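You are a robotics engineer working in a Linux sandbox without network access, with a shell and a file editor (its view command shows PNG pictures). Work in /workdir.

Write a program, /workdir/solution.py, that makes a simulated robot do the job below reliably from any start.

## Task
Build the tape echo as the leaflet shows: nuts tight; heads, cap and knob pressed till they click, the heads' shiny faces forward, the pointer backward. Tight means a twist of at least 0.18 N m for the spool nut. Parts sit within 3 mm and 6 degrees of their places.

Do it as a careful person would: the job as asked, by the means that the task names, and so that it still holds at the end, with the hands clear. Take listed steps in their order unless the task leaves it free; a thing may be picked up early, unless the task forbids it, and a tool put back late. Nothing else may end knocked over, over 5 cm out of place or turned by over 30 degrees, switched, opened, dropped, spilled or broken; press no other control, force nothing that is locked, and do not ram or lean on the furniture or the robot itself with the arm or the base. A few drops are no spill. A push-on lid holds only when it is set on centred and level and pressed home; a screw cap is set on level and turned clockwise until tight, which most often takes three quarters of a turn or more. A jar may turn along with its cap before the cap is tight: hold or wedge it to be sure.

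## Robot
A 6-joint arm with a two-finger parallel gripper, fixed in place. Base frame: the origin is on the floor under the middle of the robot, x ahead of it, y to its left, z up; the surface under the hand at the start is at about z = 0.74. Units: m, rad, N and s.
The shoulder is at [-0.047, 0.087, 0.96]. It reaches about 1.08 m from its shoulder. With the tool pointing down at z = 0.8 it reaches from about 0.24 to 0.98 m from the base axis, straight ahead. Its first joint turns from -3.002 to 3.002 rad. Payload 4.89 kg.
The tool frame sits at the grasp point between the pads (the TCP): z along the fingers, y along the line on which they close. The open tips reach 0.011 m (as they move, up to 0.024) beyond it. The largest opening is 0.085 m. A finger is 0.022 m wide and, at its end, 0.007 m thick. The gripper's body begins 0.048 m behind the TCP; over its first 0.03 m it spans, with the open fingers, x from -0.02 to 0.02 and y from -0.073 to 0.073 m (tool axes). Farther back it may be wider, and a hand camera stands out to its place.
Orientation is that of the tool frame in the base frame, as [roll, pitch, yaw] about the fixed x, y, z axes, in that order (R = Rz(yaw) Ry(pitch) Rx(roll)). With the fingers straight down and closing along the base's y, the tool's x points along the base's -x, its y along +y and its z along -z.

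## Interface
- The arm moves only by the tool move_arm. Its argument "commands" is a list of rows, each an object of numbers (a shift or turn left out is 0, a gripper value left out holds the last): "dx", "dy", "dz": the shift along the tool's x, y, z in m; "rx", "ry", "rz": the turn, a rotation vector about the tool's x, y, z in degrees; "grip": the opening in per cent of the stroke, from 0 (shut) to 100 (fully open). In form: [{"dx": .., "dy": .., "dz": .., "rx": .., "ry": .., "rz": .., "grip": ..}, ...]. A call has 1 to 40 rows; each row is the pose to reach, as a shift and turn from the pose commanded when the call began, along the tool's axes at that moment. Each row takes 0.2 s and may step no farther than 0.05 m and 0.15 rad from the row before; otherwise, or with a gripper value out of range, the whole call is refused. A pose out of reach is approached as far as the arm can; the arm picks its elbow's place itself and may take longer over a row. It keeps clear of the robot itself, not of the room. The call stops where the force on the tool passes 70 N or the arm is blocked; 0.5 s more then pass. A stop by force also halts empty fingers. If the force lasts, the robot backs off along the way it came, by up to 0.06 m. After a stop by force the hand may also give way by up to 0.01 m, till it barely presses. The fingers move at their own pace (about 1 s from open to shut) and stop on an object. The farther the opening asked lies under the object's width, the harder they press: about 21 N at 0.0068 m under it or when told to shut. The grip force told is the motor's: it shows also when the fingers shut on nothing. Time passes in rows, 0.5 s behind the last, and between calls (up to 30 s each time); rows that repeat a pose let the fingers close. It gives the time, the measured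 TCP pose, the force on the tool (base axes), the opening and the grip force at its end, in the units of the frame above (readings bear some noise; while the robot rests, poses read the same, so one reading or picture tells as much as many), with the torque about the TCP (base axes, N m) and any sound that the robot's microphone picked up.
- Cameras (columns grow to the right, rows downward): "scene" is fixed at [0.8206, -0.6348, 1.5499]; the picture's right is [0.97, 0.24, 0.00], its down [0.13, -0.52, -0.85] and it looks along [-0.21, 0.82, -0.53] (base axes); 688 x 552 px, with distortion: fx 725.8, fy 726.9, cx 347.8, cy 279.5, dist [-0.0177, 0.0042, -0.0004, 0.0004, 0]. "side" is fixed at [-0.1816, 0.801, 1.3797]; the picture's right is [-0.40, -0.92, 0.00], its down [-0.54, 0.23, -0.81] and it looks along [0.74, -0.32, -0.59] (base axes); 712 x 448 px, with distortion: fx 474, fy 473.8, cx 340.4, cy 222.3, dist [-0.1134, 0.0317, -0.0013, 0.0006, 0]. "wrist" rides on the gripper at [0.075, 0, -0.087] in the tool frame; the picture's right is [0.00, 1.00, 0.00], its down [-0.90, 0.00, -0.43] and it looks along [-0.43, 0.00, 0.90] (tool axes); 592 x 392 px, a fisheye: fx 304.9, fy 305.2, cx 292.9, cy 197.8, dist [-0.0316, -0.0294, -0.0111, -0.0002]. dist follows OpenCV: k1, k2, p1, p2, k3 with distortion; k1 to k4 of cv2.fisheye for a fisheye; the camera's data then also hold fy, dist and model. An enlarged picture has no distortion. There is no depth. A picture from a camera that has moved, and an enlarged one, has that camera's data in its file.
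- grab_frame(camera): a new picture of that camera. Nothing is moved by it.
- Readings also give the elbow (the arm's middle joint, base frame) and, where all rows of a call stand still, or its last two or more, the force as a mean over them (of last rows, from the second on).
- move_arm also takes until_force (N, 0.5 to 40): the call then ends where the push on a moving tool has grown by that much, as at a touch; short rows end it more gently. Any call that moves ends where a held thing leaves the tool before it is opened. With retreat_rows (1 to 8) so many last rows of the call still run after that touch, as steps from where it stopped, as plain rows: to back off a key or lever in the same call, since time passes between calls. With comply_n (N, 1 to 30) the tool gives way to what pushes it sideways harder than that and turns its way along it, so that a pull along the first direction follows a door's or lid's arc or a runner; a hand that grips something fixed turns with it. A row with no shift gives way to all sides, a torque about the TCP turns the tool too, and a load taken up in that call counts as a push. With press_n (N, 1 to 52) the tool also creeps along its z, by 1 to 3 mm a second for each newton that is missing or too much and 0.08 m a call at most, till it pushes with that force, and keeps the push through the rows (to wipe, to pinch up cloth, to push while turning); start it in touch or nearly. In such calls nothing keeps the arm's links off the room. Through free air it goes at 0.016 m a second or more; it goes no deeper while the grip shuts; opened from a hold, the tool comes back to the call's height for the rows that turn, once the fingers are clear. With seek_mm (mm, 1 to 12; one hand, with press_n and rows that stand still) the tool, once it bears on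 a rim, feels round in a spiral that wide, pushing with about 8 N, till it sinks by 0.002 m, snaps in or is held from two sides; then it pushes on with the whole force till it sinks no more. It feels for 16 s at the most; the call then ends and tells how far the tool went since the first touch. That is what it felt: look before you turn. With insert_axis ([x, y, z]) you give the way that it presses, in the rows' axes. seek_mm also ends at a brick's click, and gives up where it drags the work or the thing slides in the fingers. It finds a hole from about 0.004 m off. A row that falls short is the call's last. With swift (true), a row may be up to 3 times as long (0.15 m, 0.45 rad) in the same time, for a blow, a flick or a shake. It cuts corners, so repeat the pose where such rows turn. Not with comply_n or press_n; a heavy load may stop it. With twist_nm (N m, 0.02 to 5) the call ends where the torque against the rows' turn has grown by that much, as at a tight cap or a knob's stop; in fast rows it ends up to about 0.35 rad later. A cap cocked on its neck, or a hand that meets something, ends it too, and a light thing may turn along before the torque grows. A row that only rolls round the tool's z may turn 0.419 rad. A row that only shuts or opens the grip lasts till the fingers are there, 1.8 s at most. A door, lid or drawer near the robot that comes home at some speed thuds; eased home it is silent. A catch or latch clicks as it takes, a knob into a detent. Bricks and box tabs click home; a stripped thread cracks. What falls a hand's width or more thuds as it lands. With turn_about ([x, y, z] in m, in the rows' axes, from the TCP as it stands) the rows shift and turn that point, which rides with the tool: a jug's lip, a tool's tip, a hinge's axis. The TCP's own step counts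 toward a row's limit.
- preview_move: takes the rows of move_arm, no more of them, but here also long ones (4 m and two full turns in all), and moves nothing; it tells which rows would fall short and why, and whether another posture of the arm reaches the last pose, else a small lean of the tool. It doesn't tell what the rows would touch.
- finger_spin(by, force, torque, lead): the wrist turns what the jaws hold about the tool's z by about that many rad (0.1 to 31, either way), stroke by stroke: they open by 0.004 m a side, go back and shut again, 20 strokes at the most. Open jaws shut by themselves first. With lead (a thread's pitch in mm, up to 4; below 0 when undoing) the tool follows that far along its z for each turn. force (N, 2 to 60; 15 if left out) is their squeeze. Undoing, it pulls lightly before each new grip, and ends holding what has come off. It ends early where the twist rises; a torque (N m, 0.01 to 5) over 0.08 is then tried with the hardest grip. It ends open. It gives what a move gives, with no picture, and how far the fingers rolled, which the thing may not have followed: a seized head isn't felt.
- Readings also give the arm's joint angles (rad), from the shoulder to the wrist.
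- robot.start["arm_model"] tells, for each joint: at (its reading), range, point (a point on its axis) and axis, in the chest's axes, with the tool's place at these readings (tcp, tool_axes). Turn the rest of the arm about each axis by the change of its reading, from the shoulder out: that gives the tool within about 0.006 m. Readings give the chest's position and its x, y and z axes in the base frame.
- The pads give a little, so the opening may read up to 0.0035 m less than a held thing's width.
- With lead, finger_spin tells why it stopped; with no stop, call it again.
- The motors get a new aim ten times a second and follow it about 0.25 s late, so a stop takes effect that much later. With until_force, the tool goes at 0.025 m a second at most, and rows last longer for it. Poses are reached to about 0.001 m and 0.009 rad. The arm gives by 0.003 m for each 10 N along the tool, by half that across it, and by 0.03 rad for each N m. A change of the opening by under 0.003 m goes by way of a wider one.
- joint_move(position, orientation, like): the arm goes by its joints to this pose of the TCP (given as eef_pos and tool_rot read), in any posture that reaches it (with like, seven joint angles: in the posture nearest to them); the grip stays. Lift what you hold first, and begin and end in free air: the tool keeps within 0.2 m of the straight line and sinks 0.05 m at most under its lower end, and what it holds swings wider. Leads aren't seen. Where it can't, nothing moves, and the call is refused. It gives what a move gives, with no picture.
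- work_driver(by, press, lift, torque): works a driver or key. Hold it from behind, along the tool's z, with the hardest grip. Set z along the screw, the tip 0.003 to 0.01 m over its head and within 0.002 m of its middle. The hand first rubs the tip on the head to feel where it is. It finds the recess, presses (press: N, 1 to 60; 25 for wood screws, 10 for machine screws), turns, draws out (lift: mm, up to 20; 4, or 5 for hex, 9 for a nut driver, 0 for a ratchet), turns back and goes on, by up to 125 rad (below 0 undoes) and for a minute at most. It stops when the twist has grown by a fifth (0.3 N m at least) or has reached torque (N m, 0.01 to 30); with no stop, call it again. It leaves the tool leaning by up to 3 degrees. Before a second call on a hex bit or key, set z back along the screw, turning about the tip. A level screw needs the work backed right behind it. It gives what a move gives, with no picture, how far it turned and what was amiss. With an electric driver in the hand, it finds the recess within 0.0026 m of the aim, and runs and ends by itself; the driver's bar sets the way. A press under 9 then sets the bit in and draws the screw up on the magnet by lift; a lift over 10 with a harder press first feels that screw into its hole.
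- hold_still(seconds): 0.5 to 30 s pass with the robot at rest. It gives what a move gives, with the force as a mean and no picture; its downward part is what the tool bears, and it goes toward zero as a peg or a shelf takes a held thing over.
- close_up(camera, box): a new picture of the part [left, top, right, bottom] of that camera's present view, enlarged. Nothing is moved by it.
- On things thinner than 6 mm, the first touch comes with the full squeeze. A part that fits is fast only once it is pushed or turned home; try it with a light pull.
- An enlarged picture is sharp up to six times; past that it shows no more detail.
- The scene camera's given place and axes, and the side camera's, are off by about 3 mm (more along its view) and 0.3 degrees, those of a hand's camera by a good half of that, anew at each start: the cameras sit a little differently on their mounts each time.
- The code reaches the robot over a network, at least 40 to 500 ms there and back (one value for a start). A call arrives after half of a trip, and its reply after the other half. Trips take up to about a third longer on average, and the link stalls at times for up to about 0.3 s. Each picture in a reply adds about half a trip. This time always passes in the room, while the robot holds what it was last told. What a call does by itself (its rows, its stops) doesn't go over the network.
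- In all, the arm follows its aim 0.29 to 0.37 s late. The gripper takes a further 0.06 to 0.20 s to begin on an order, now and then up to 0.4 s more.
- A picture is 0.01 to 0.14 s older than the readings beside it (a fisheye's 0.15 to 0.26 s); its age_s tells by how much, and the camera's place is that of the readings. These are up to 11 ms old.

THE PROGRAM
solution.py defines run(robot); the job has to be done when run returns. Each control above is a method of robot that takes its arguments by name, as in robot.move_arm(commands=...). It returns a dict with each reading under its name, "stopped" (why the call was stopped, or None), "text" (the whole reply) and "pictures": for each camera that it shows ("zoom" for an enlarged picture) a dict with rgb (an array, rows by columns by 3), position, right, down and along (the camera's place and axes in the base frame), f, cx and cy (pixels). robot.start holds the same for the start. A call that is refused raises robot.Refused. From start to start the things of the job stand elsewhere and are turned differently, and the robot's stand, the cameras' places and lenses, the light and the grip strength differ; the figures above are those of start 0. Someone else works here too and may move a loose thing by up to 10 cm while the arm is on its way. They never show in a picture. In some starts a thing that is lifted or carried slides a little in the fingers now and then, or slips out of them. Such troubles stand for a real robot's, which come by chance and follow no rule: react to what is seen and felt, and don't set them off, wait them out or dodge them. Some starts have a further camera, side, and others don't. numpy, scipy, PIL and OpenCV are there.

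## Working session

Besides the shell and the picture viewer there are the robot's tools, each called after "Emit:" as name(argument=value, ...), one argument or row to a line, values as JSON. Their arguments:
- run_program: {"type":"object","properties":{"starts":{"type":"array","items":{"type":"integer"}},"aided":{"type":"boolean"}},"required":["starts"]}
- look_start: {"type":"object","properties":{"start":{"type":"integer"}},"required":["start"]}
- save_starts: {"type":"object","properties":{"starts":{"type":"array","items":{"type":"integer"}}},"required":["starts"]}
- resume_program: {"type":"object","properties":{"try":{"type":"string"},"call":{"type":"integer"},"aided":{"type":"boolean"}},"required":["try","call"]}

Start 0 reads:
t: 0.0
eef_pos: [0.2031, 0.3863, 1.0236]
tool_rot: [3.141, 0.0, -3.141]
ft_force: [-0.8, -0.1, -0.1]
torque: [0.02, -0.03, -0.01]
finger_gap: 0.085
gripper_force: 0.0
joint angles: [0.885, -0.206, 0.0, 2.061, 1.855, 1.571, 0.885]
elbow: [0.0021, -0.0617, 1.3769]
chest position: [0.0, -0.0001, 0.9599]
chest axes: [[1.0, 0.0, 0.0], [0.0, 1.0, 0.0], [0.0, 0.0, 1.0]]
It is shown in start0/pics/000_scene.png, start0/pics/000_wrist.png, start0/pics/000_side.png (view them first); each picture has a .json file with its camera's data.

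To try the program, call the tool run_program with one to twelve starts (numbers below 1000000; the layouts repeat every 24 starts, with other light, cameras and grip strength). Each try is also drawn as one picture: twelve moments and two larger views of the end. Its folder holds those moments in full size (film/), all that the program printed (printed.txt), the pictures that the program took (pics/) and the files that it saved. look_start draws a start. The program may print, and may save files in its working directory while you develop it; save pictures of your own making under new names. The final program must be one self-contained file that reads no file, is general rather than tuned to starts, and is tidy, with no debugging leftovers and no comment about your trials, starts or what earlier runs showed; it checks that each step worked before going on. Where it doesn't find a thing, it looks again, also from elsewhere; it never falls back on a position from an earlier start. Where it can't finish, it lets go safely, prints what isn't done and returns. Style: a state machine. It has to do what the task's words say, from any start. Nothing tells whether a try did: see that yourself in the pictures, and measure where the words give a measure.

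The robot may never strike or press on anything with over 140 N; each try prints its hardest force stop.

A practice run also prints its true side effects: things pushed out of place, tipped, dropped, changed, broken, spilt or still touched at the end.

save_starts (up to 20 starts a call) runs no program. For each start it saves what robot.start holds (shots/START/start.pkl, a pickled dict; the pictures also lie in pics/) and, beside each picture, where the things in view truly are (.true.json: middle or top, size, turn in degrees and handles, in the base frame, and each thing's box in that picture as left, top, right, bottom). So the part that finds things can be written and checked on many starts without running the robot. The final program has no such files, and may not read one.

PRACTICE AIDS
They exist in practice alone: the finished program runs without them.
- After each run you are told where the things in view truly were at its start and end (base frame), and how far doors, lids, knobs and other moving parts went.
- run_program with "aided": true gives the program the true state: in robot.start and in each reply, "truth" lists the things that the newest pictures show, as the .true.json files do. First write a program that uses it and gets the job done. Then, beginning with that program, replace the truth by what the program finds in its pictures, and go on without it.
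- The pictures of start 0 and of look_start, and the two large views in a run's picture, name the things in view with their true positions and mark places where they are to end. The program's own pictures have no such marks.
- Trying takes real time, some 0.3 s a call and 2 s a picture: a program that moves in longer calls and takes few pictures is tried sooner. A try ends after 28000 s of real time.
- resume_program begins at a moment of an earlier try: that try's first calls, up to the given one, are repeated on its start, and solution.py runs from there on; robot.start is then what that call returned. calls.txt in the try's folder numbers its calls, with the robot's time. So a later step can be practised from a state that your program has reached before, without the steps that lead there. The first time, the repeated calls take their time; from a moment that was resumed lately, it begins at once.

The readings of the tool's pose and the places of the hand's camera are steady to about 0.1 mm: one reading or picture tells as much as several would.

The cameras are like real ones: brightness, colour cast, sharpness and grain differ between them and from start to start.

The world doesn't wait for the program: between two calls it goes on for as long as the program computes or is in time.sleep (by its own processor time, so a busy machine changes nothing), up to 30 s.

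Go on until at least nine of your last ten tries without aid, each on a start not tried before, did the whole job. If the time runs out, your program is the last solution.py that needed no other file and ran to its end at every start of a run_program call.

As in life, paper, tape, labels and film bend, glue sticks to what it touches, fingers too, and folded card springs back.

```bash
cd /workdir; ls -laR . | head -50; cat start0/pics/*.json; nproc; free -g; python3 -V
```

```text
.:
total 16
drwxr-xr-x  4 agent agent 4096 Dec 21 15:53 .
drwxr-xr-x 22 root  root  4096 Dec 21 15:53 ..
drwxr-xr-x  2 agent agent 4096 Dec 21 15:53 pics
drwxr-xr-x  3 agent agent 4096 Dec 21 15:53 start0

./pics:
total 8
drwxr-xr-x 2 agent agent 4096 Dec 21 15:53 .
drwxr-xr-x 4 agent agent 4096 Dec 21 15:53 ..

./start0:
total 12
drwxr-xr-x 3 agent agent 4096 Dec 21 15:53 .
drwxr-xr-x 4 agent agent 4096 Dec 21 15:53 ..
drwxr-xr-x 2 agent agent 4096 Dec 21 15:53 pics

./start0/pics:
total 1188
drwxr-xr-x 2 agent agent   4096 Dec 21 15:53 .
drwxr-xr-x 3 agent agent   4096 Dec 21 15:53 ..
-rw-r--r-- 1 agent agent    276 Jan  1  1970 000_scene.json
-rw-r--r-- 1 agent agent 501078 Jan  1  1970 000_scene.png
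-rw-r--r-- 1 agent agent    277 Jan  1  1970 000_side.json
-rw-r--r-- 1 agent agent 403781 Jan  1  1970 000_side.png
-rw-r--r-- 1 agent agent    275 Jan  1  1970 000_wrist.json
-rw-r--r-- 1 agent agent 283443 Jan  1  1970 000_wrist.png
{"position": [0.8206, -0.6348, 1.5499], "right": [0.9695, 0.245, 0.0], "down": [0.1305, -0.5164, -0.8464], "along": [-0.2074, 0.8206, -0.5326], "f": 725.8, "cx": 347.8, "cy": 279.5, "fy": 726.9, "dist": [-0.0177, 0.0042, -0.0004, 0.0004, 0], "model": "radial", "age_s": 0.025}{"position": [-0.1816, 0.801, 1.3797], "right": [-0.3987, -0.9171, 0.0], "down": [-0.5392, 0.2344, -0.8089], "along": [0.7418, -0.3225, -0.588], "f": 474.0, "cx": 340.4, "cy": 222.3, "fy": 473.8, "dist": [-0.1134, 0.0317, -0.0013, 0.0006, 0], "model": "radial", "age_s": 0.039}{"position": [0.1287, 0.3861, 1.1111], "right": [0.0004, 1.0, -0.0001], "down": [0.9031, -0.0004, 0.4294], "along": [0.4294, -0.0001, -0.9031], "f": 304.9, "cx": 292.9, "cy": 197.8, "fy": 305.2, "dist": [-0.0316, -0.0294, -0.0111, -0.0002], "model": "fisheye", "age_s": 0.16}2
               total        used        free      shared  buff/cache   available
Mem:               3           0           3           0           0           3
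Swap:              0           0           0
Python 3.13.15
```

View /workdir/start0/pics/000_scene.png

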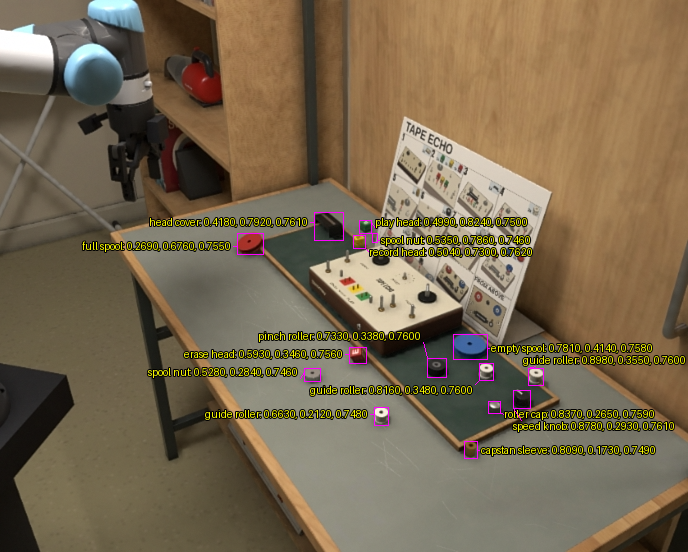

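View /workdir/start0/pics/000_wrist.png

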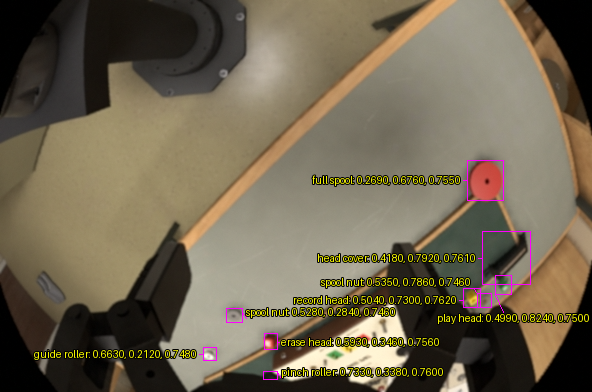

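View /workdir/start0/pics/000_side.png

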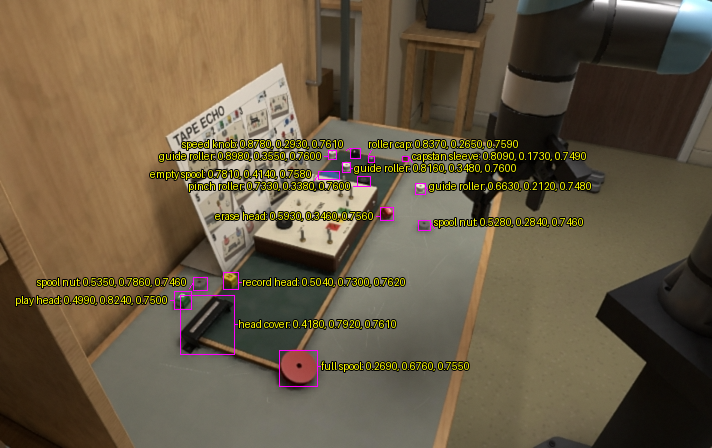

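Emit:
save_starts(
  starts=[0,1,2,3,4,5,6,7,8,9,10,11],
)

```text
shots/0: start.pkl, pics/000_scene.true.json, pics/000_wrist.true.json, pics/000_side.true.json
shots/1: start.pkl, pics/000_scene.true.json, pics/000_wrist.true.json, pics/000_side.true.json
shots/2: start.pkl, pics/000_scene.true.json, pics/000_wrist.true.json, pics/000_side.true.json
shots/3: start.pkl, pics/000_scene.true.json, pics/000_wrist.true.json, pics/000_side.true.json
shots/4: start.pkl, pics/000_scene.true.json, pics/000_wrist.true.json, pics/000_side.true.json
shots/5: start.pkl, pics/000_scene.true.json, pics/000_wrist.true.json, pics/000_side.true.json
shots/6: start.pkl, pics/000_scene.true.json, pics/000_wrist.true.json, pics/000_side.true.json
shots/7: start.pkl, pics/000_scene.true.json, pics/000_wrist.true.json, pics/000_side.true.json
shots/8: start.pkl, pics/000_scene.true.json, pics/000_wrist.true.json, pics/000_side.true.json
shots/9: start.pkl, pics/000_scene.true.json, pics/000_wrist.true.json, pics/000_side.true.json
shots/10: start.pkl, pics/000_scene.true.json, pics/000_wrist.true.json, pics/000_side.true.json
shots/11: start.pkl, pics/000_scene.true.json, pics/000_wrist.true.json, pics/000_side.true.json
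```

```bash
cd /workdir; ls -R shots | head -40; cat shots/0/pics/*scene.true.json; python3 -c "
import pickle
d=pickle.load(open('shots/0/start.pkl','rb'))
for k,v in d.items():
    if k!='pictures': print(k,':',v)
for k,v in d['pictures'].items(): print(k,{a:(b if a!='rgb' else b.shape) for a,b in v.items()})
"; pip list 2>/dev/null; which gcc g++ cc
```

```text
shots:
0
1
10
11
2
3
4
5
6
7
8
9

shots/0:
pics
start.pkl

shots/0/pics:
000_scene.json
000_scene.png
000_scene.true.json
000_side.json
000_side.png
000_side.true.json
000_wrist.json
000_wrist.png
000_wrist.true.json

shots/1:
pics
start.pkl

shots/1/pics:
000_scene.json
000_scene.png
000_scene.true.json
000_side.json
000_side.png
000_side.true.json
{"time_s": 0.0, "things": [{"name": "head cover", "centre": [0.418, 0.792, 0.761], "size": [0.12, 0.034, 0.028], "yaw": 128.0, "tilt": 7, "foot_top_z": [0.74, 0.782], "box": [314, 212, 343, 240]}, {"name": "guide roller", "centre": [0.898, 0.355, 0.76], "size": [0.022, 0.021, 0.017], "yaw": 162.0, "tilt": 0, "foot_top_z": [0.752, 0.769], "box": [528, 368, 543, 385]}, {"name": "guide roller", "centre": [0.816, 0.348, 0.76], "size": [0.022, 0.021, 0.017], "yaw": -138.0, "tilt": 0, "foot_top_z": [0.752, 0.769], "box": [479, 363, 493, 380]}, {"name": "guide roller", "centre": [0.663, 0.212, 0.748], "size": [0.022, 0.021, 0.017], "yaw": -50.0, "tilt": 0, "foot_top_z": [0.74, 0.757], "box": [374, 407, 388, 425]}, {"name": "capstan sleeve", "centre": [0.809, 0.173, 0.749], "size": [0.016, 0.015, 0.018], "yaw": -30.0, "tilt": 0, "foot_top_z": [0.74, 0.758], "box": [464, 441, 477, 458]}, {"name": "pinch roller", "centre": [0.733, 0.338, 0.76], "size": [0.031, 0.029, 0.016], "yaw": -165.0, "tilt": 0, "foot_top_z": [0.752, 0.768], "box": [427, 358, 446, 377]}, {"name": "full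 spool", "centre": [0.269, 0.676, 0.755], "size": [0.058, 0.055, 0.013], "yaw": -151.0, "tilt": 19, "foot_top_z": [0.738, 0.772], "box": [237, 233, 263, 254]}, {"name": "empty spool", "centre": [0.781, 0.414, 0.758], "size": [0.058, 0.055, 0.013], "yaw": -45.0, "tilt": 0, "foot_top_z": [0.752, 0.765], "box": [453, 334, 487, 359]}, {"name": "erase head", "centre": [0.593, 0.346, 0.756], "size": [0.018, 0.022, 0.021], "yaw": 100.0, "tilt": 27, "foot_top_z": [0.74, 0.772], "box": [349, 347, 366, 363]}, {"name": "record head", "centre": [0.504, 0.73, 0.762], "size": [0.018, 0.022, 0.021], "yaw": 126.0, "tilt": 0, "foot_top_z": [0.752, 0.773], "box": [353, 235, 365, 248]}, {"name": "play head", "centre": [0.499, 0.824, 0.75], "size": [0.018, 0.022, 0.021], "yaw": -133.0, "tilt": 0, "foot_top_z": [0.74, 0.761], "box": [359, 220, 371, 233]}, {"name": "roller cap", "centre": [0.837, 0.265, 0.759], "size": [0.018, 0.018, 0.014], "yaw": 133.0, "tilt": 0, "foot_top_z": [0.752, 0.765], "box": [488, 401, 500, 413]}, {"name": "spool nut", "centre": [0.535, 0.786, 0.746], "size": [0.026, 0.025, 0.012], "yaw": -25.0, "tilt": 0, "foot_top_z": [0.74, 0.752], "box": [372, 233, 377, 242]}, {"name": "spool nut", "centre": [0.528, 0.284, 0.746], "size": [0.026, 0.025, 0.012], "yaw": -64.0, "tilt": 0, "foot_top_z": [0.74, 0.752], "box": [304, 368, 320, 381]}, {"name": "speed knob", "centre": [0.878, 0.293, 0.761], "size": [0.028, 0.027, 0.018], "yaw": 48.0, "tilt": 0, "foot_top_z": [0.752, 0.77], "box": [513, 390, 530, 408]}]}stopped : None
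text : t: 0.0
eef_pos: [0.2031, 0.3863, 1.0236]
tool_rot: [3.141, 0.0, -3.141]
ft_force: [-0.8, -0.1, -0.1]
torque: [0.02, -0.03, -0.01]
finger_gap: 0.085
gripper_force: 0.0
joint angles: [0.885, -0.206, 0.0, 2.061, 1.855, 1.571, 0.885]
elbow: [0.0021, -0.0617, 1.3769]
chest position: [0.0, -0.0001, 0.9599]
chest axes: [[1.0, 0.0, 0.0], [0.0, 1.0, 0.0], [0.0, 0.0, 1.0]]
t : 0.0
eef_pos : [0.2031, 0.3863, 1.0236]
tool_rot : [3.141, 0.0, -3.141]
ft_force : [-0.8, -0.1, -0.1]
torque : [0.02, -0.03, -0.01]
finger_gap : 0.085
gripper_force : 0.0
joint angles : [0.885, -0.206, 0.0, 2.061, 1.855, 1.571, 0.885]
elbow : [0.0021, -0.0617, 1.3769]
chest position : [0.0, -0.0001, 0.9599]
chest axes : [[1.0, 0.0, 0.0], [0.0, 1.0, 0.0], [0.0, 0.0, 1.0]]
arm_model : {'at': [0.88436, -0.20525, 0.0, 2.06123, 1.85598, 1.5708, 0.88436], 'range': [[-2.96706, 2.96706], [-1.65806, 1.95477], [0.0, 0.0], [0.03491, 2.86234], [-1.15192, 4.76475], [-2.96706, 2.96706], [-3.05433, 3.05433]], 'point': [[0.06, 0.0, 0.0], [-0.0467, 0.0875, 0.0], [-0.0467, 0.0875, 0.0], [-0.0003, -0.0625, 0.4161], [0.2381, 0.2284, 0.3058], [0.1399, 0.3089, 0.3058], [0.2032, 0.3863, 0.2058]], 'axis': [[0.0, 0.0, 1.0], [-0.7735, 0.6338, 0.0], [0.0, 0.0, 0.0], [-0.7735, 0.6338, 0.0], [0.7735, -0.6338, 0.0], [-0.6338, -0.7735, 0.0001], [-0.0001, -0.0001, -1.0]], 'slides': [False, False, False, False, False, False, False], 'tcp': [0.2032, 0.3862, 0.0637], 'tool_axes': [[-1.0, 0.0, 0.0001], [0.0, 1.0, -0.0001], [-0.0001, -0.0001, -1.0]]}
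scene {'position': array([ 0.8206, -0.6348,  1.5499]), 'right': array([0.9695, 0.245 , 0.    ]), 'down': array([ 0.1305, -0.5164, -0.8464]), 'along': array([-0.2074,  0.8206, -0.5326]), 'f': 725.8, 'cx': 347.8, 'cy': 279.5, 'fy': 726.9, 'dist': array([-0.0177,  0.0042, -0.0004,  0.0004,  0.    ]), 'model': 'radial', 'age_s': 0.025, 'rgb': (552, 688, 3)}
wrist {'position': array([0.1287, 0.3861, 1.1111]), 'right': array([ 4.e-04,  1.e+00, -1.e-04]), 'down': array([ 9.031e-01, -4.000e-04,  4.294e-01]), 'along': array([ 4.294e-01, -1.000e-04, -9.031e-01]), 'f': 304.9, 'cx': 292.9, 'cy': 197.8, 'fy': 305.2, 'dist': array([-0.0316, -0.0294, -0.0111, -0.0002]), 'model': 'fisheye', 'age_s': 0.16, 'rgb': (392, 592, 3)}
side {'position': array([-0.1816,  0.801 ,  1.3797]), 'right': array([-0.3987, -0.9171,  0.    ]), 'down': array([-0.5392,  0.2344, -0.8089]), 'along': array([ 0.7418, -0.3225, -0.588 ]), 'f': 474.0, 'cx': 340.4, 'cy': 222.3, 'fy': 473.8, 'dist': array([-0.1134,  0.0317, -0.0013,  0.0006,  0.    ]), 'model': 'radial', 'age_s': 0.039, 'rgb': (448, 712, 3)}which: no gcc in (/usr/local/sbin:/usr/local/bin:/usr/sbin:/usr/bin:/sbin:/bin)
which: no g++ in (/usr/local/sbin:/usr/local/bin:/usr/sbin:/usr/bin:/sbin:/bin)
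which: no cc in (/usr/local/sbin:/usr/local/bin:/usr/sbin:/usr/bin:/sbin:/bin)
```

Emit:
save_starts(
  starts=[12,13,14,15,16,17,18,19,20,21,22,23],
)

```text
shots/12: start.pkl, pics/000_scene.true.json, pics/000_wrist.true.json, pics/000_side.true.json
shots/13: start.pkl, pics/000_scene.true.json, pics/000_wrist.true.json, pics/000_side.true.json
shots/14: start.pkl, pics/000_scene.true.json, pics/000_wrist.true.json, pics/000_side.true.json
shots/15: start.pkl, pics/000_scene.true.json, pics/000_wrist.true.json, pics/000_side.true.json
shots/16: start.pkl, pics/000_scene.true.json, pics/000_wrist.true.json, pics/000_side.true.json
shots/17: start.pkl, pics/000_scene.true.json, pics/000_wrist.true.json, pics/000_side.true.json
shots/18: start.pkl, pics/000_scene.true.json, pics/000_wrist.true.json, pics/000_side.true.json
shots/19: start.pkl, pics/000_scene.true.json, pics/000_wrist.true.json, pics/000_side.true.json
shots/20: start.pkl, pics/000_scene.true.json, pics/000_wrist.true.json, pics/000_side.true.json
shots/21: start.pkl, pics/000_scene.true.json, pics/000_wrist.true.json, pics/000_side.true.json
shots/22: start.pkl, pics/000_scene.true.json, pics/000_wrist.true.json, pics/000_side.true.json
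shots/23: start.pkl, pics/000_scene.true.json, pics/000_wrist.true.json, pics/000_side.true.json
```

View /workdir/pics/m0.png

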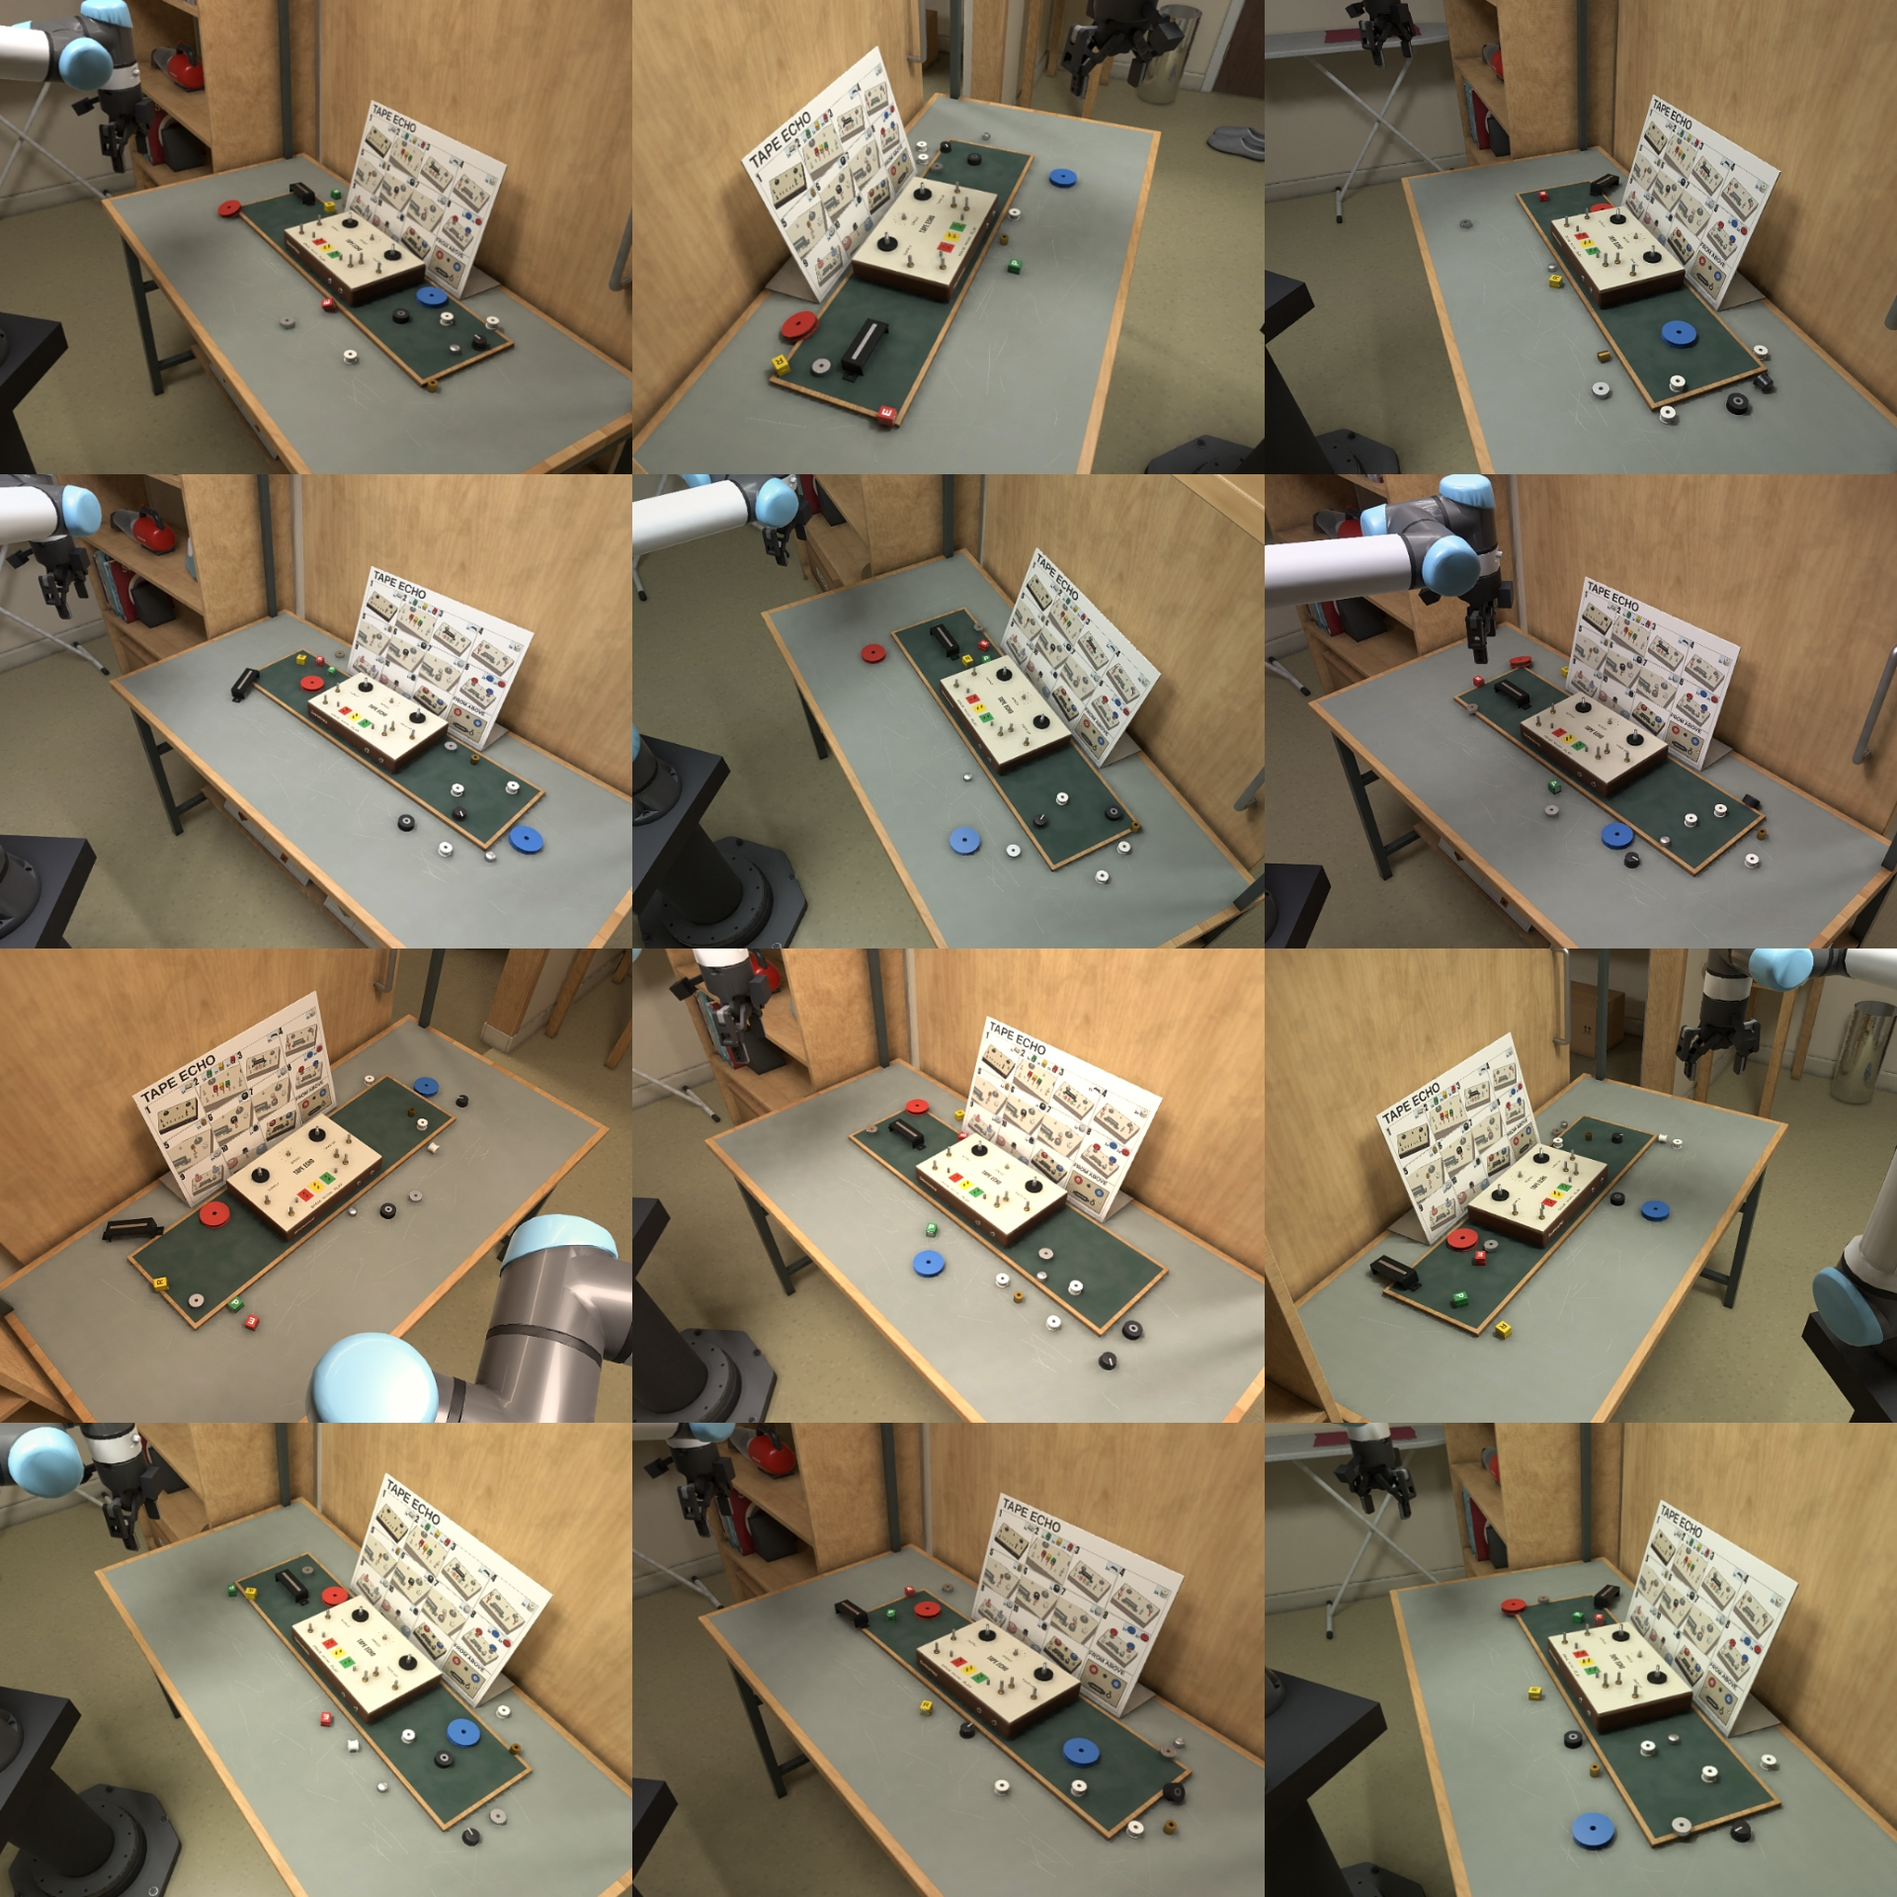

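```bash
cd /workdir; cat > tools_truth.py <<'E'
import json,glob,pickle,numpy as np
for s in range(24):
    d=pickle.load(open(f'shots/{s}/start.pkl','rb'))
    T={}
    for f in glob.glob(f'shots/{s}/pics/*.true.json'):
        for t in json.load(open(f))['things']:
            T[(t['name'],tuple(t['centre']))]=t
    print('START',s,d['eef_pos'],d['tool_rot'],list(d['pictures']),len(T), d['pictures']['scene']['position'])
    for k in sorted(T):
        t=T[k]
        if t['tilt']>2 or s<2: print('   ',t['name'],t['centre'],t['size'],t['yaw'],t['tilt'],t['foot_top_z'], {a:b for a,b in t.items() if a not in('name','centre','size','yaw','tilt','foot_top_z','box')})
E
python3 tools_truth.py
cat > solution.py <<'E'
import numpy as np
def run(robot):
    print(robot.start.keys())
    print(robot.start.get('truth'))
    r=robot.close_up(camera='scene',box=[380,110,560,345])
    print(r['text'])
    print({k:(v if k!='rgb' else v.shape) for k,v in r['pictures']['zoom'].items()})
    r=robot.close_up(camera='scene',box=[300,240,470,360])
    print({k:(v if k!='rgb' else v.shape) for k,v in r['pictures']['zoom'].items()})
    r=robot.close_up(camera='wrist',box=[440,150,540,220])
    print({k:(v if k!='rgb' else v.shape) for k,v in r['pictures']['zoom'].items()})
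    r=robot.grab_frame(camera='wrist')
    print(r['text'])
    r=robot.move_arm(commands=[{'dz':-0.02}])
    print(r['text'], r.keys(), r['pictures'].keys())
    print([m for m in dir(robot) if not m.startswith('_')])
E
```

```text
START 0 [0.2031, 0.3863, 1.0236] [3.141, 0.0, -3.141] ['scene', 'wrist', 'side'] 15 [ 0.8206 -0.6348  1.5499]
    capstan sleeve [0.809, 0.173, 0.749] [0.016, 0.015, 0.018] -30.0 0 [0.74, 0.758] {}
    empty spool [0.781, 0.414, 0.758] [0.058, 0.055, 0.013] -45.0 0 [0.752, 0.765] {}
    erase head [0.593, 0.346, 0.756] [0.018, 0.022, 0.021] 100.0 27 [0.74, 0.772] {}
    full spool [0.269, 0.676, 0.755] [0.058, 0.055, 0.013] -151.0 19 [0.738, 0.772] {}
    guide roller [0.663, 0.212, 0.748] [0.022, 0.021, 0.017] -50.0 0 [0.74, 0.757] {}
    guide roller [0.816, 0.348, 0.76] [0.022, 0.021, 0.017] -138.0 0 [0.752, 0.769] {}
    guide roller [0.898, 0.355, 0.76] [0.022, 0.021, 0.017] 162.0 0 [0.752, 0.769] {}
    head cover [0.418, 0.792, 0.761] [0.12, 0.034, 0.028] 128.0 7 [0.74, 0.782] {}
    pinch roller [0.733, 0.338, 0.76] [0.031, 0.029, 0.016] -165.0 0 [0.752, 0.768] {}
    play head [0.499, 0.824, 0.75] [0.018, 0.022, 0.021] -133.0 0 [0.74, 0.761] {}
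    record head [0.504, 0.73, 0.762] [0.018, 0.022, 0.021] 126.0 0 [0.752, 0.773] {}
    roller cap [0.837, 0.265, 0.759] [0.018, 0.018, 0.014] 133.0 0 [0.752, 0.765] {}
    speed knob [0.878, 0.293, 0.761] [0.028, 0.027, 0.018] 48.0 0 [0.752, 0.77] {}
    spool nut [0.528, 0.284, 0.746] [0.026, 0.025, 0.012] -64.0 0 [0.74, 0.752] {}
    spool nut [0.535, 0.786, 0.746] [0.026, 0.025, 0.012] -25.0 0 [0.74, 0.752] {}
START 1 [0.4255, 0.3296, 1.1155] [-3.142, 0.0, 3.142] ['scene', 'wrist', 'side'] 16 [-0.1306  0.8133  1.4724]
    capstan sleeve [0.524, 0.409, 0.749] [0.016, 0.015, 0.018] 32.0 0 [0.74, 0.758] {}
    empty spool [0.655, 0.195, 0.746] [0.058, 0.055, 0.013] -85.0 0 [0.74, 0.753] {}
    erase head [0.248, 0.739, 0.762] [0.018, 0.022, 0.021] -40.0 0 [0.752, 0.773] {}
    full spool [0.464, 0.809, 0.755] [0.058, 0.055, 0.013] 25.0 19 [0.737, 0.773] {}
    guide roller [0.583, 0.354, 0.748] [0.022, 0.021, 0.017] 178.0 0 [0.74, 0.757] {}
    guide roller [0.845, 0.442, 0.748] [0.022, 0.021, 0.017] -145.0 0 [0.74, 0.757] {}
    guide roller [0.897, 0.424, 0.748] [0.022, 0.021, 0.017] 57.0 0 [0.74, 0.757] {}
    head cover [0.375, 0.728, 0.766] [0.12, 0.034, 0.028] -45.0 0 [0.752, 0.78] {}
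    pinch roller [0.784, 0.344, 0.76] [0.031, 0.029, 0.016] 4.0 0 [0.752, 0.768] {}
    play head [0.449, 0.428, 0.75] [0.018, 0.022, 0.021] -44.0 0 [0.74, 0.761] {}
    record head [0.394, 0.853, 0.762] [0.018, 0.022, 0.021] 101.0 0 [0.752, 0.773] {}
    roller cap [0.877, 0.268, 0.749] [0.018, 0.018, 0.014] 31.0 87 [0.736, 0.762] {}
    speed knob [0.857, 0.382, 0.761] [0.028, 0.027, 0.018] 87.0 0 [0.752, 0.77] {}
    spool nut [0.368, 0.799, 0.758] [0.026, 0.025, 0.012] -34.0 0 [0.752, 0.764] {}
    spool nut [0.789, 0.433, 0.758] [0.026, 0.025, 0.012] 21.0 0 [0.752, 0.764] {}
    tape echo deck [0.569, 0.541, 0.793] [0.27, 0.18, 0.082] -45.0 0 [0.752, 0.834] {}
START 2 [0.0598, 0.5989, 1.102] [3.142, 0.0, 3.141] ['scene', 'wrist', 'side'] 15 [ 0.9248 -0.348   1.4182]
    capstan sleeve [0.72, 0.212, 0.748] [0.016, 0.015, 0.018] -47.0 90 [0.738, 0.758] {}
    head cover [0.503, 0.779, 0.761] [0.12, 0.034, 0.028] 81.0 7 [0.74, 0.782] {}
    speed knob [0.973, 0.25, 0.753] [0.028, 0.027, 0.018] -145.0 96 [0.734, 0.771] {}
START 3 [0.0435, 0.5617, 1.0406] [3.142, 0.0, 3.141] ['scene', 'wrist', 'side'] 15 [ 0.5835 -0.3599  1.5566]
    head cover [0.357, 0.651, 0.761] [0.12, 0.034, 0.028] -108.0 7 [0.74, 0.782] {}
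START 4 [0.1828, 0.5293, 1.0604] [-3.142, 0.0, -3.141] ['scene', 'wrist', 'side'] 15 [ 0.8192 -0.4304  1.9526]
START 5 [0.4227, 0.412, 1.09] [-3.141, 0.0, 3.141] ['scene', 'wrist', 'side'] 16 [ 0.6318 -0.5458  1.7032]
    full spool [0.412, 0.851, 0.755] [0.058, 0.055, 0.013] 170.0 19 [0.736, 0.774] {}
    pinch roller [0.916, 0.354, 0.756] [0.031, 0.029, 0.016] -69.0 41 [0.736, 0.776] {}
START 6 [0.087, 0.4453, 1.0917] [-3.141, 0.0, 3.142] ['scene', 'wrist', 'side'] 15 [0.0045 0.4746 1.7244]
    guide roller [0.77, 0.231, 0.75] [0.022, 0.021, 0.017] 137.0 90 [0.736, 0.765] {}
    head cover [0.545, 0.84, 0.761] [0.12, 0.034, 0.028] 93.0 8 [0.739, 0.782] {}
START 7 [0.3942, 0.2432, 1.1019] [-3.141, 0.0, -3.141] ['scene', 'wrist', 'side'] 15 [ 0.7751 -0.5488  1.5613]
START 8 [0.5347, 0.1678, 1.0872] [-3.141, 0.0, -3.141] ['scene', 'wrist', 'side'] 16 [-0.4285  0.693   1.6424]
    guide roller [0.809, 0.13, 0.75] [0.022, 0.021, 0.017] -33.0 90 [0.737, 0.764] {}
    head cover [0.487, 0.781, 0.761] [0.12, 0.034, 0.028] 38.0 7 [0.74, 0.782] {}
START 9 [0.2748, 0.3696, 1.0429] [-3.142, -0.002, -3.14] ['scene', 'wrist', 'side'] 15 [ 0.7176 -0.2839  1.6152]
    guide roller [0.689, 0.162, 0.75] [0.022, 0.021, 0.017] -74.0 90 [0.737, 0.764] {}
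START 10 [0.1097, 0.5748, 1.0296] [-3.141, 0.0, -3.142] ['scene', 'wrist', 'side'] 15 [ 0.6523 -0.3431  1.5022]
    head cover [0.31, 0.664, 0.761] [0.12, 0.034, 0.028] -46.0 7 [0.74, 0.782] {}
    pinch roller [0.935, 0.231, 0.756] [0.031, 0.029, 0.016] 106.0 41 [0.737, 0.775] {}
START 11 [0.4925, -0.0093, 1.0157] [-3.142, 0.0, -3.14] ['scene', 'wrist', 'side'] 15 [-0.3494 -0.8269  1.3972]
    head cover [0.753, -0.389, 0.761] [0.12, 0.034, 0.028] 2.0 7 [0.74, 0.782] {}
START 12 [0.1738, 0.5434, 1.0269] [3.142, 0.0, 3.142] ['scene', 'wrist', 'side'] 15 [ 0.6934 -0.2818  1.5156]
    guide roller [0.929, 0.278, 0.75] [0.022, 0.021, 0.017] 25.0 90 [0.737, 0.764] {}
    record head [0.285, 0.745, 0.749] [0.018, 0.022, 0.021] 76.0 90 [0.74, 0.758] {}
START 13 [0.0468, 0.6342, 1.0206] [3.141, 0.0, 3.141] ['scene', 'wrist', 'side'] 15 [ 0.5048 -0.4058  1.3971]
    head cover [0.297, 0.727, 0.761] [0.12, 0.034, 0.028] -47.0 7 [0.74, 0.782] {}
    pinch roller [0.881, 0.394, 0.755] [0.031, 0.029, 0.016] 23.0 31 [0.738, 0.771] {}
START 14 [0.1323, 0.4283, 1.0587] [3.141, 0.0, 3.141] ['scene', 'wrist', 'side'] 15 [0.0714 0.383  1.7386]
    head cover [0.448, 0.629, 0.761] [0.12, 0.034, 0.028] 60.0 7 [0.74, 0.782] {}
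    speed knob [0.844, 0.171, 0.755] [0.028, 0.027, 0.018] 47.0 32 [0.74, 0.77] {}
START 15 [0.3501, 0.4902, 1.0839] [-3.142, 0.0, 3.141] ['scene', 'wrist', 'side'] 16 [ 0.7674 -0.3195  1.4977]
    head cover [0.31, 0.653, 0.761] [0.12, 0.034, 0.028] 4.0 7 [0.74, 0.782] {}
    play head [0.358, 0.742, 0.751] [0.018, 0.022, 0.021] -130.0 90 [0.74, 0.762] {}
START 16 [0.5323, 0.1394, 1.0208] [3.142, 0.0, 3.142] ['scene', 'wrist', 'side'] 16 [-0.2135  0.4637  1.4835]
START 17 [0.109, 0.6003, 1.0826] [-3.142, 0.0, -3.141] ['scene', 'wrist', 'side'] 15 [ 0.9928 -0.3402  1.4384]
    head cover [0.421, 0.673, 0.761] [0.12, 0.034, 0.028] 148.0 7 [0.74, 0.782] {}
    record head [0.35, 0.662, 0.749] [0.018, 0.022, 0.021] -156.0 90 [0.74, 0.758] {}
START 18 [0.2855, 0.5142, 1.0983] [3.141, 0.0, 3.142] ['scene', 'wrist', 'side'] 15 [ 0.5891 -0.453   1.8593]
    head cover [0.305, 0.722, 0.761] [0.12, 0.034, 0.028] -47.0 7 [0.74, 0.782] {}
    pinch roller [0.799, 0.162, 0.755] [0.031, 0.029, 0.016] -103.0 33 [0.737, 0.773] {}
START 19 [-0.0358, 0.6329, 1.0452] [3.142, 0.0, -3.142] ['scene', 'wrist', 'side'] 15 [-0.1287  0.7944  1.6799]
    head cover [0.36, 0.857, 0.761] [0.12, 0.034, 0.028] -16.0 7 [0.74, 0.782] {}
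    record head [0.259, 0.788, 0.749] [0.018, 0.022, 0.021] -46.0 90 [0.74, 0.758] {}
START 20 [0.4934, -0.1994, 1.091] [3.141, 0.0, -3.141] ['scene', 'wrist', 'side'] 16 [0.2491 0.4298 1.4671]
    guide roller [0.923, -0.469, 0.75] [0.022, 0.021, 0.017] 87.0 90 [0.737, 0.764] {}
    record head [0.652, -0.108, 0.751] [0.018, 0.022, 0.021] -91.0 90 [0.74, 0.762] {}
START 21 [0.281, 0.3525, 1.0916] [3.142, 0.0, 3.141] ['scene', 'wrist', 'side'] 15 [0.0057 0.6001 1.6022]
    empty spool [1.005, 0.277, 0.754] [0.058, 0.055, 0.013] 44.0 16 [0.74, 0.768] {}
    head cover [0.47, 0.64, 0.761] [0.12, 0.034, 0.028] -21.0 7 [0.74, 0.782] {}
    play head [0.409, 0.527, 0.751] [0.018, 0.022, 0.021] 139.0 90 [0.74, 0.762] {}
START 22 [0.5565, 0.0669, 1.0152] [3.141, 0.0, 3.141] ['scene', 'wrist', 'side'] 16 [ 0.264  -0.3537  1.7845]
    speed knob [0.55, -0.603, 0.755] [0.028, 0.027, 0.018] -154.0 31 [0.737, 0.772] {}
START 23 [0.5285, 0.1862, 1.0726] [-3.142, 0.0, -3.141] ['scene', 'wrist', 'side'] 16 [ 1.0125 -0.3921  1.4422]
    spool nut [1.081, 0.23, 0.749] [0.026, 0.025, 0.012] 6.0 30 [0.735, 0.763] {}
```

Emit:
run_program(
  starts=[0],
  aided=true,
)

```text
start 0: the program ran to its end; ended at 3 s after 5 calls; force stops 0; side effects: none; picture: runs/003_start0/film.png
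truly, at the start (base frame, m): head cover middle [0.418, 0.792, 0.761], turned 128.0 degrees; guide roller middle [0.898, 0.355, 0.76], turned 162.0 degrees; guide roller middle [0.816, 0.348, 0.76], turned -138.0 degrees; guide roller middle [0.663, 0.212, 0.748], turned -50.0 degrees; capstan sleeve middle [0.809, 0.173, 0.749], turned -30.0 degrees; pinch roller middle [0.733, 0.338, 0.76], turned -165.0 degrees; full spool middle [0.269, 0.676, 0.755], turned -151.0 degrees; empty spool middle [0.781, 0.414, 0.758], turned -45.0 degrees; erase head middle [0.593, 0.346, 0.756], turned 100.0 degrees; record head middle [0.504, 0.73, 0.762], turned 126.0 degrees; play head middle [0.499, 0.824, 0.75], turned -133.0 degrees; roller cap middle [0.837, 0.265, 0.759], turned 133.0 degrees; spool nut middle [0.535, 0.786, 0.746], turned -25.0 degrees; spool nut middle [0.528, 0.284, 0.746], turned -64.0 degrees; speed knob middle [0.878, 0.293, 0.761], turned 48.0 degrees
truly, at the end (base frame, m): head cover middle [0.418, 0.792, 0.761], turned 128.0 degrees; guide roller middle [0.898, 0.355, 0.76], turned 162.0 degrees; guide roller middle [0.816, 0.348, 0.76], turned -138.0 degrees; guide roller middle [0.663, 0.212, 0.748], turned -50.0 degrees; capstan sleeve middle [0.809, 0.173, 0.749], turned -30.0 degrees; pinch roller middle [0.733, 0.338, 0.76], turned -165.0 degrees; full spool middle [0.269, 0.676, 0.755], turned -151.0 degrees; empty spool middle [0.781, 0.414, 0.758], turned -45.0 degrees; erase head middle [0.593, 0.346, 0.756], turned 100.0 degrees; record head middle [0.504, 0.73, 0.762], turned 126.0 degrees; play head middle [0.499, 0.824, 0.75], turned -133.0 degrees; roller cap middle [0.837, 0.265, 0.759], turned 133.0 degrees; spool nut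 middle [0.535, 0.786, 0.746], turned -25.0 degrees; spool nut middle [0.528, 0.284, 0.746], turned -64.0 degrees; speed knob middle [0.878, 0.293, 0.761], turned 48.0 degrees
ntre': [0.593, 0.346, 0.756], 'size': [0.018, 0.022, 0.021], 'yaw': 100.0, 'tilt': 27, 'foot_top_z': [0.74, 0.772]}, {'name': 'record head', 'centre': [0.504, 0.73, 0.762], 'size': [0.018, 0.022, 0.021], 'yaw': 126.0, 'tilt': 0, 'foot_top_z': [0.752, 0.773]}, {'name': 'play head', 'centre': [0.499, 0.824, 0.75], 'size': [0.018, 0.022, 0.021], 'yaw': -133.0, 'tilt': 0, 'foot_top_z': [0.74, 0.761]}, {'name': 'roller cap', 'centre': [0.837, 0.265, 0.759], 'size': [0.018, 0.018, 0.014], 'yaw': 133.0, 'tilt': 0, 'foot_top_z': [0.752, 0.765]}, {'name': 'spool nut', 'centre': [0.535, 0.786, 0.746], 'size': [0.026, 0.025, 0.012], 'yaw': -25.0, 'tilt': 0, 'foot_top_z': [0.74, 0.752]}, {'name': 'spool nut', 'centre': [0.528, 0.284, 0.746], 'size': [0.026, 0.025, 0.012], 'yaw': -64.0, 'tilt': 0, 'foot_top_z': [0.74, 0.752]}, {'name': 'speed knob', 'centre': [0.878, 0.293, 0.761], 'size': [0.028, 0.027, 0.018], 'yaw': 48.0, 'tilt': 0, 'foot_top_z': [0.752, 0.77]}]
2.33 times; it has an f, cx and cy of its own
{'position': array([ 0.8206, -0.6348,  1.5499]), 'right': array([0.9695, 0.245 , 0.    ]), 'down': array([ 0.1305, -0.5164, -0.8464]), 'along': array([-0.2074,  0.8206, -0.5326]), 'f': 1692.0, 'cx': 58.6, 'cy': 395.1, 'age_s': 0.043, 'rgb': (548, 688, 3)}
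{'position': array([ 0.8206, -0.6348,  1.5499]), 'right': array([0.9695, 0.245 , 0.    ]), 'down': array([ 0.1305, -0.5164, -0.8464]), 'along': array([-0.2074,  0.8206, -0.5326]), 'f': 2935.8, 'cx': 193.3, 'cy': 190.9, 'age_s': 0.035, 'rgb': (548, 688, 3)}
{'position': array([0.1286, 0.3861, 1.111 ]), 'right': array([ 4.e-04,  1.e+00, -1.e-04]), 'down': array([ 9.031e-01, -4.000e-04,  4.294e-01]), 'along': array([ 4.294e-01, -2.000e-04, -9.031e-01]), 'f': 955.8, 'cx': -506.8, 'cy': 353.3, 'age_s': 0.182, 'rgb': (592, 592, 3)}
taken
t: 3.2
eef_pos: [0.2036, 0.3864, 1.0442]
tool_rot: [3.141, 0.0, -3.141]
ft_force: [0.2, -0.6, -0.7]
torque: [-0.01, 0.03, 0.01]
finger_gap: 0.085
gripper_force: 0.1
joint angles: [0.885, -0.218, 0.0, 2.018, 1.799, 1.571, 0.885]
elbow: [-0.0027, -0.0655, 1.3746]
joints allow a turn about the tool's z of: [2.094, -3.84]
chest position: [0.0, -0.0001, 0.9599]
chest axes: [[1.0, 0.0, 0.0], [0.0, 1.0, 0.0], [0.0, 0.0, 1.0]] dict_keys(['stopped', 'text', 't', 'eef_pos', 'tool_rot', 'ft_force', 'torque', 'finger_gap', 'gripper_force', 'joint angles', 'elbow', "joints allow a turn about the tool's z of", 'chest position', 'chest axes', 'truth', 'pictures']) dict_keys([])
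['Refused', 'start']
```

```bash
cd /workdir; ls -R runs; cat runs/003_start0/calls.txt; cat runs/003_start0/pics/*.json
```

```text
runs:
003_start0

runs/003_start0:
calls.txt
film
film.png
pics
printed.txt
solution.py

runs/003_start0/film:
00_0s.png
01_0s.png
02_0s.png
03_0s.png
04_0s.png
05_0s.png
06_3s.png
07_3s.png
08_3s.png
09_3s.png
10_3s.png
11_3s.png

runs/003_start0/pics:
000_scene.json
000_scene.png
000_side.json
000_side.png
000_wrist.json
000_wrist.png
001_zoom.json
001_zoom.png
002_zoom.json
002_zoom.png
003_zoom.json
003_zoom.png
004_wrist.json
004_wrist.png
1 0.2 s close_up
2 0.7 s close_up
3 1.2 s close_up
4 1.8 s grab_frame
5 3.2 s move_arm
{"position": [0.8206, -0.6348, 1.5499], "right": [0.9695, 0.245, 0.0], "down": [0.1305, -0.5164, -0.8464], "along": [-0.2074, 0.8206, -0.5326], "f": 725.8, "cx": 347.8, "cy": 279.5, "fy": 726.9, "dist": [-0.0177, 0.0042, -0.0004, 0.0004, 0], "model": "radial", "age_s": 0.025}{"position": [-0.1816, 0.801, 1.3797], "right": [-0.3987, -0.9171, 0.0], "down": [-0.5392, 0.2344, -0.8089], "along": [0.7418, -0.3225, -0.588], "f": 474.0, "cx": 340.4, "cy": 222.3, "fy": 473.8, "dist": [-0.1134, 0.0317, -0.0013, 0.0006, 0], "model": "radial", "age_s": 0.039}{"position": [0.1287, 0.3861, 1.1111], "right": [0.0004, 1.0, -0.0001], "down": [0.9031, -0.0004, 0.4294], "along": [0.4294, -0.0001, -0.9031], "f": 304.9, "cx": 292.9, "cy": 197.8, "fy": 305.2, "dist": [-0.0316, -0.0294, -0.0111, -0.0002], "model": "fisheye", "age_s": 0.16}{"position": [0.8206, -0.6348, 1.5499], "right": [0.9695, 0.245, 0.0], "down": [0.1305, -0.5164, -0.8464], "along": [-0.2074, 0.8206, -0.5326], "f": 1692.0, "cx": 58.6, "cy": 395.1, "age_s": 0.043}{"position": [0.8206, -0.6348, 1.5499], "right": [0.9695, 0.245, 0.0], "down": [0.1305, -0.5164, -0.8464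], "along": [-0.2074, 0.8206, -0.5326], "f": 2935.8, "cx": 193.3, "cy": 190.9, "age_s": 0.035}{"position": [0.1286, 0.3861, 1.111], "right": [0.0004, 1.0, -0.0001], "down": [0.9031, -0.0004, 0.4294], "along": [0.4294, -0.0002, -0.9031], "f": 955.8, "cx": -506.8, "cy": 353.3, "age_s": 0.182}{"position": [0.1286, 0.3861, 1.111], "right": [0.0004, 1.0, -0.0001], "down": [0.9031, -0.0004, 0.4294], "along": [0.4294, -0.0002, -0.9031], "f": 304.9, "cx": 292.9, "cy": 197.8, "fy": 305.2, "dist": [-0.0316, -0.0294, -0.0111, -0.0002], "model": "fisheye", "age_s": 0.168}
```

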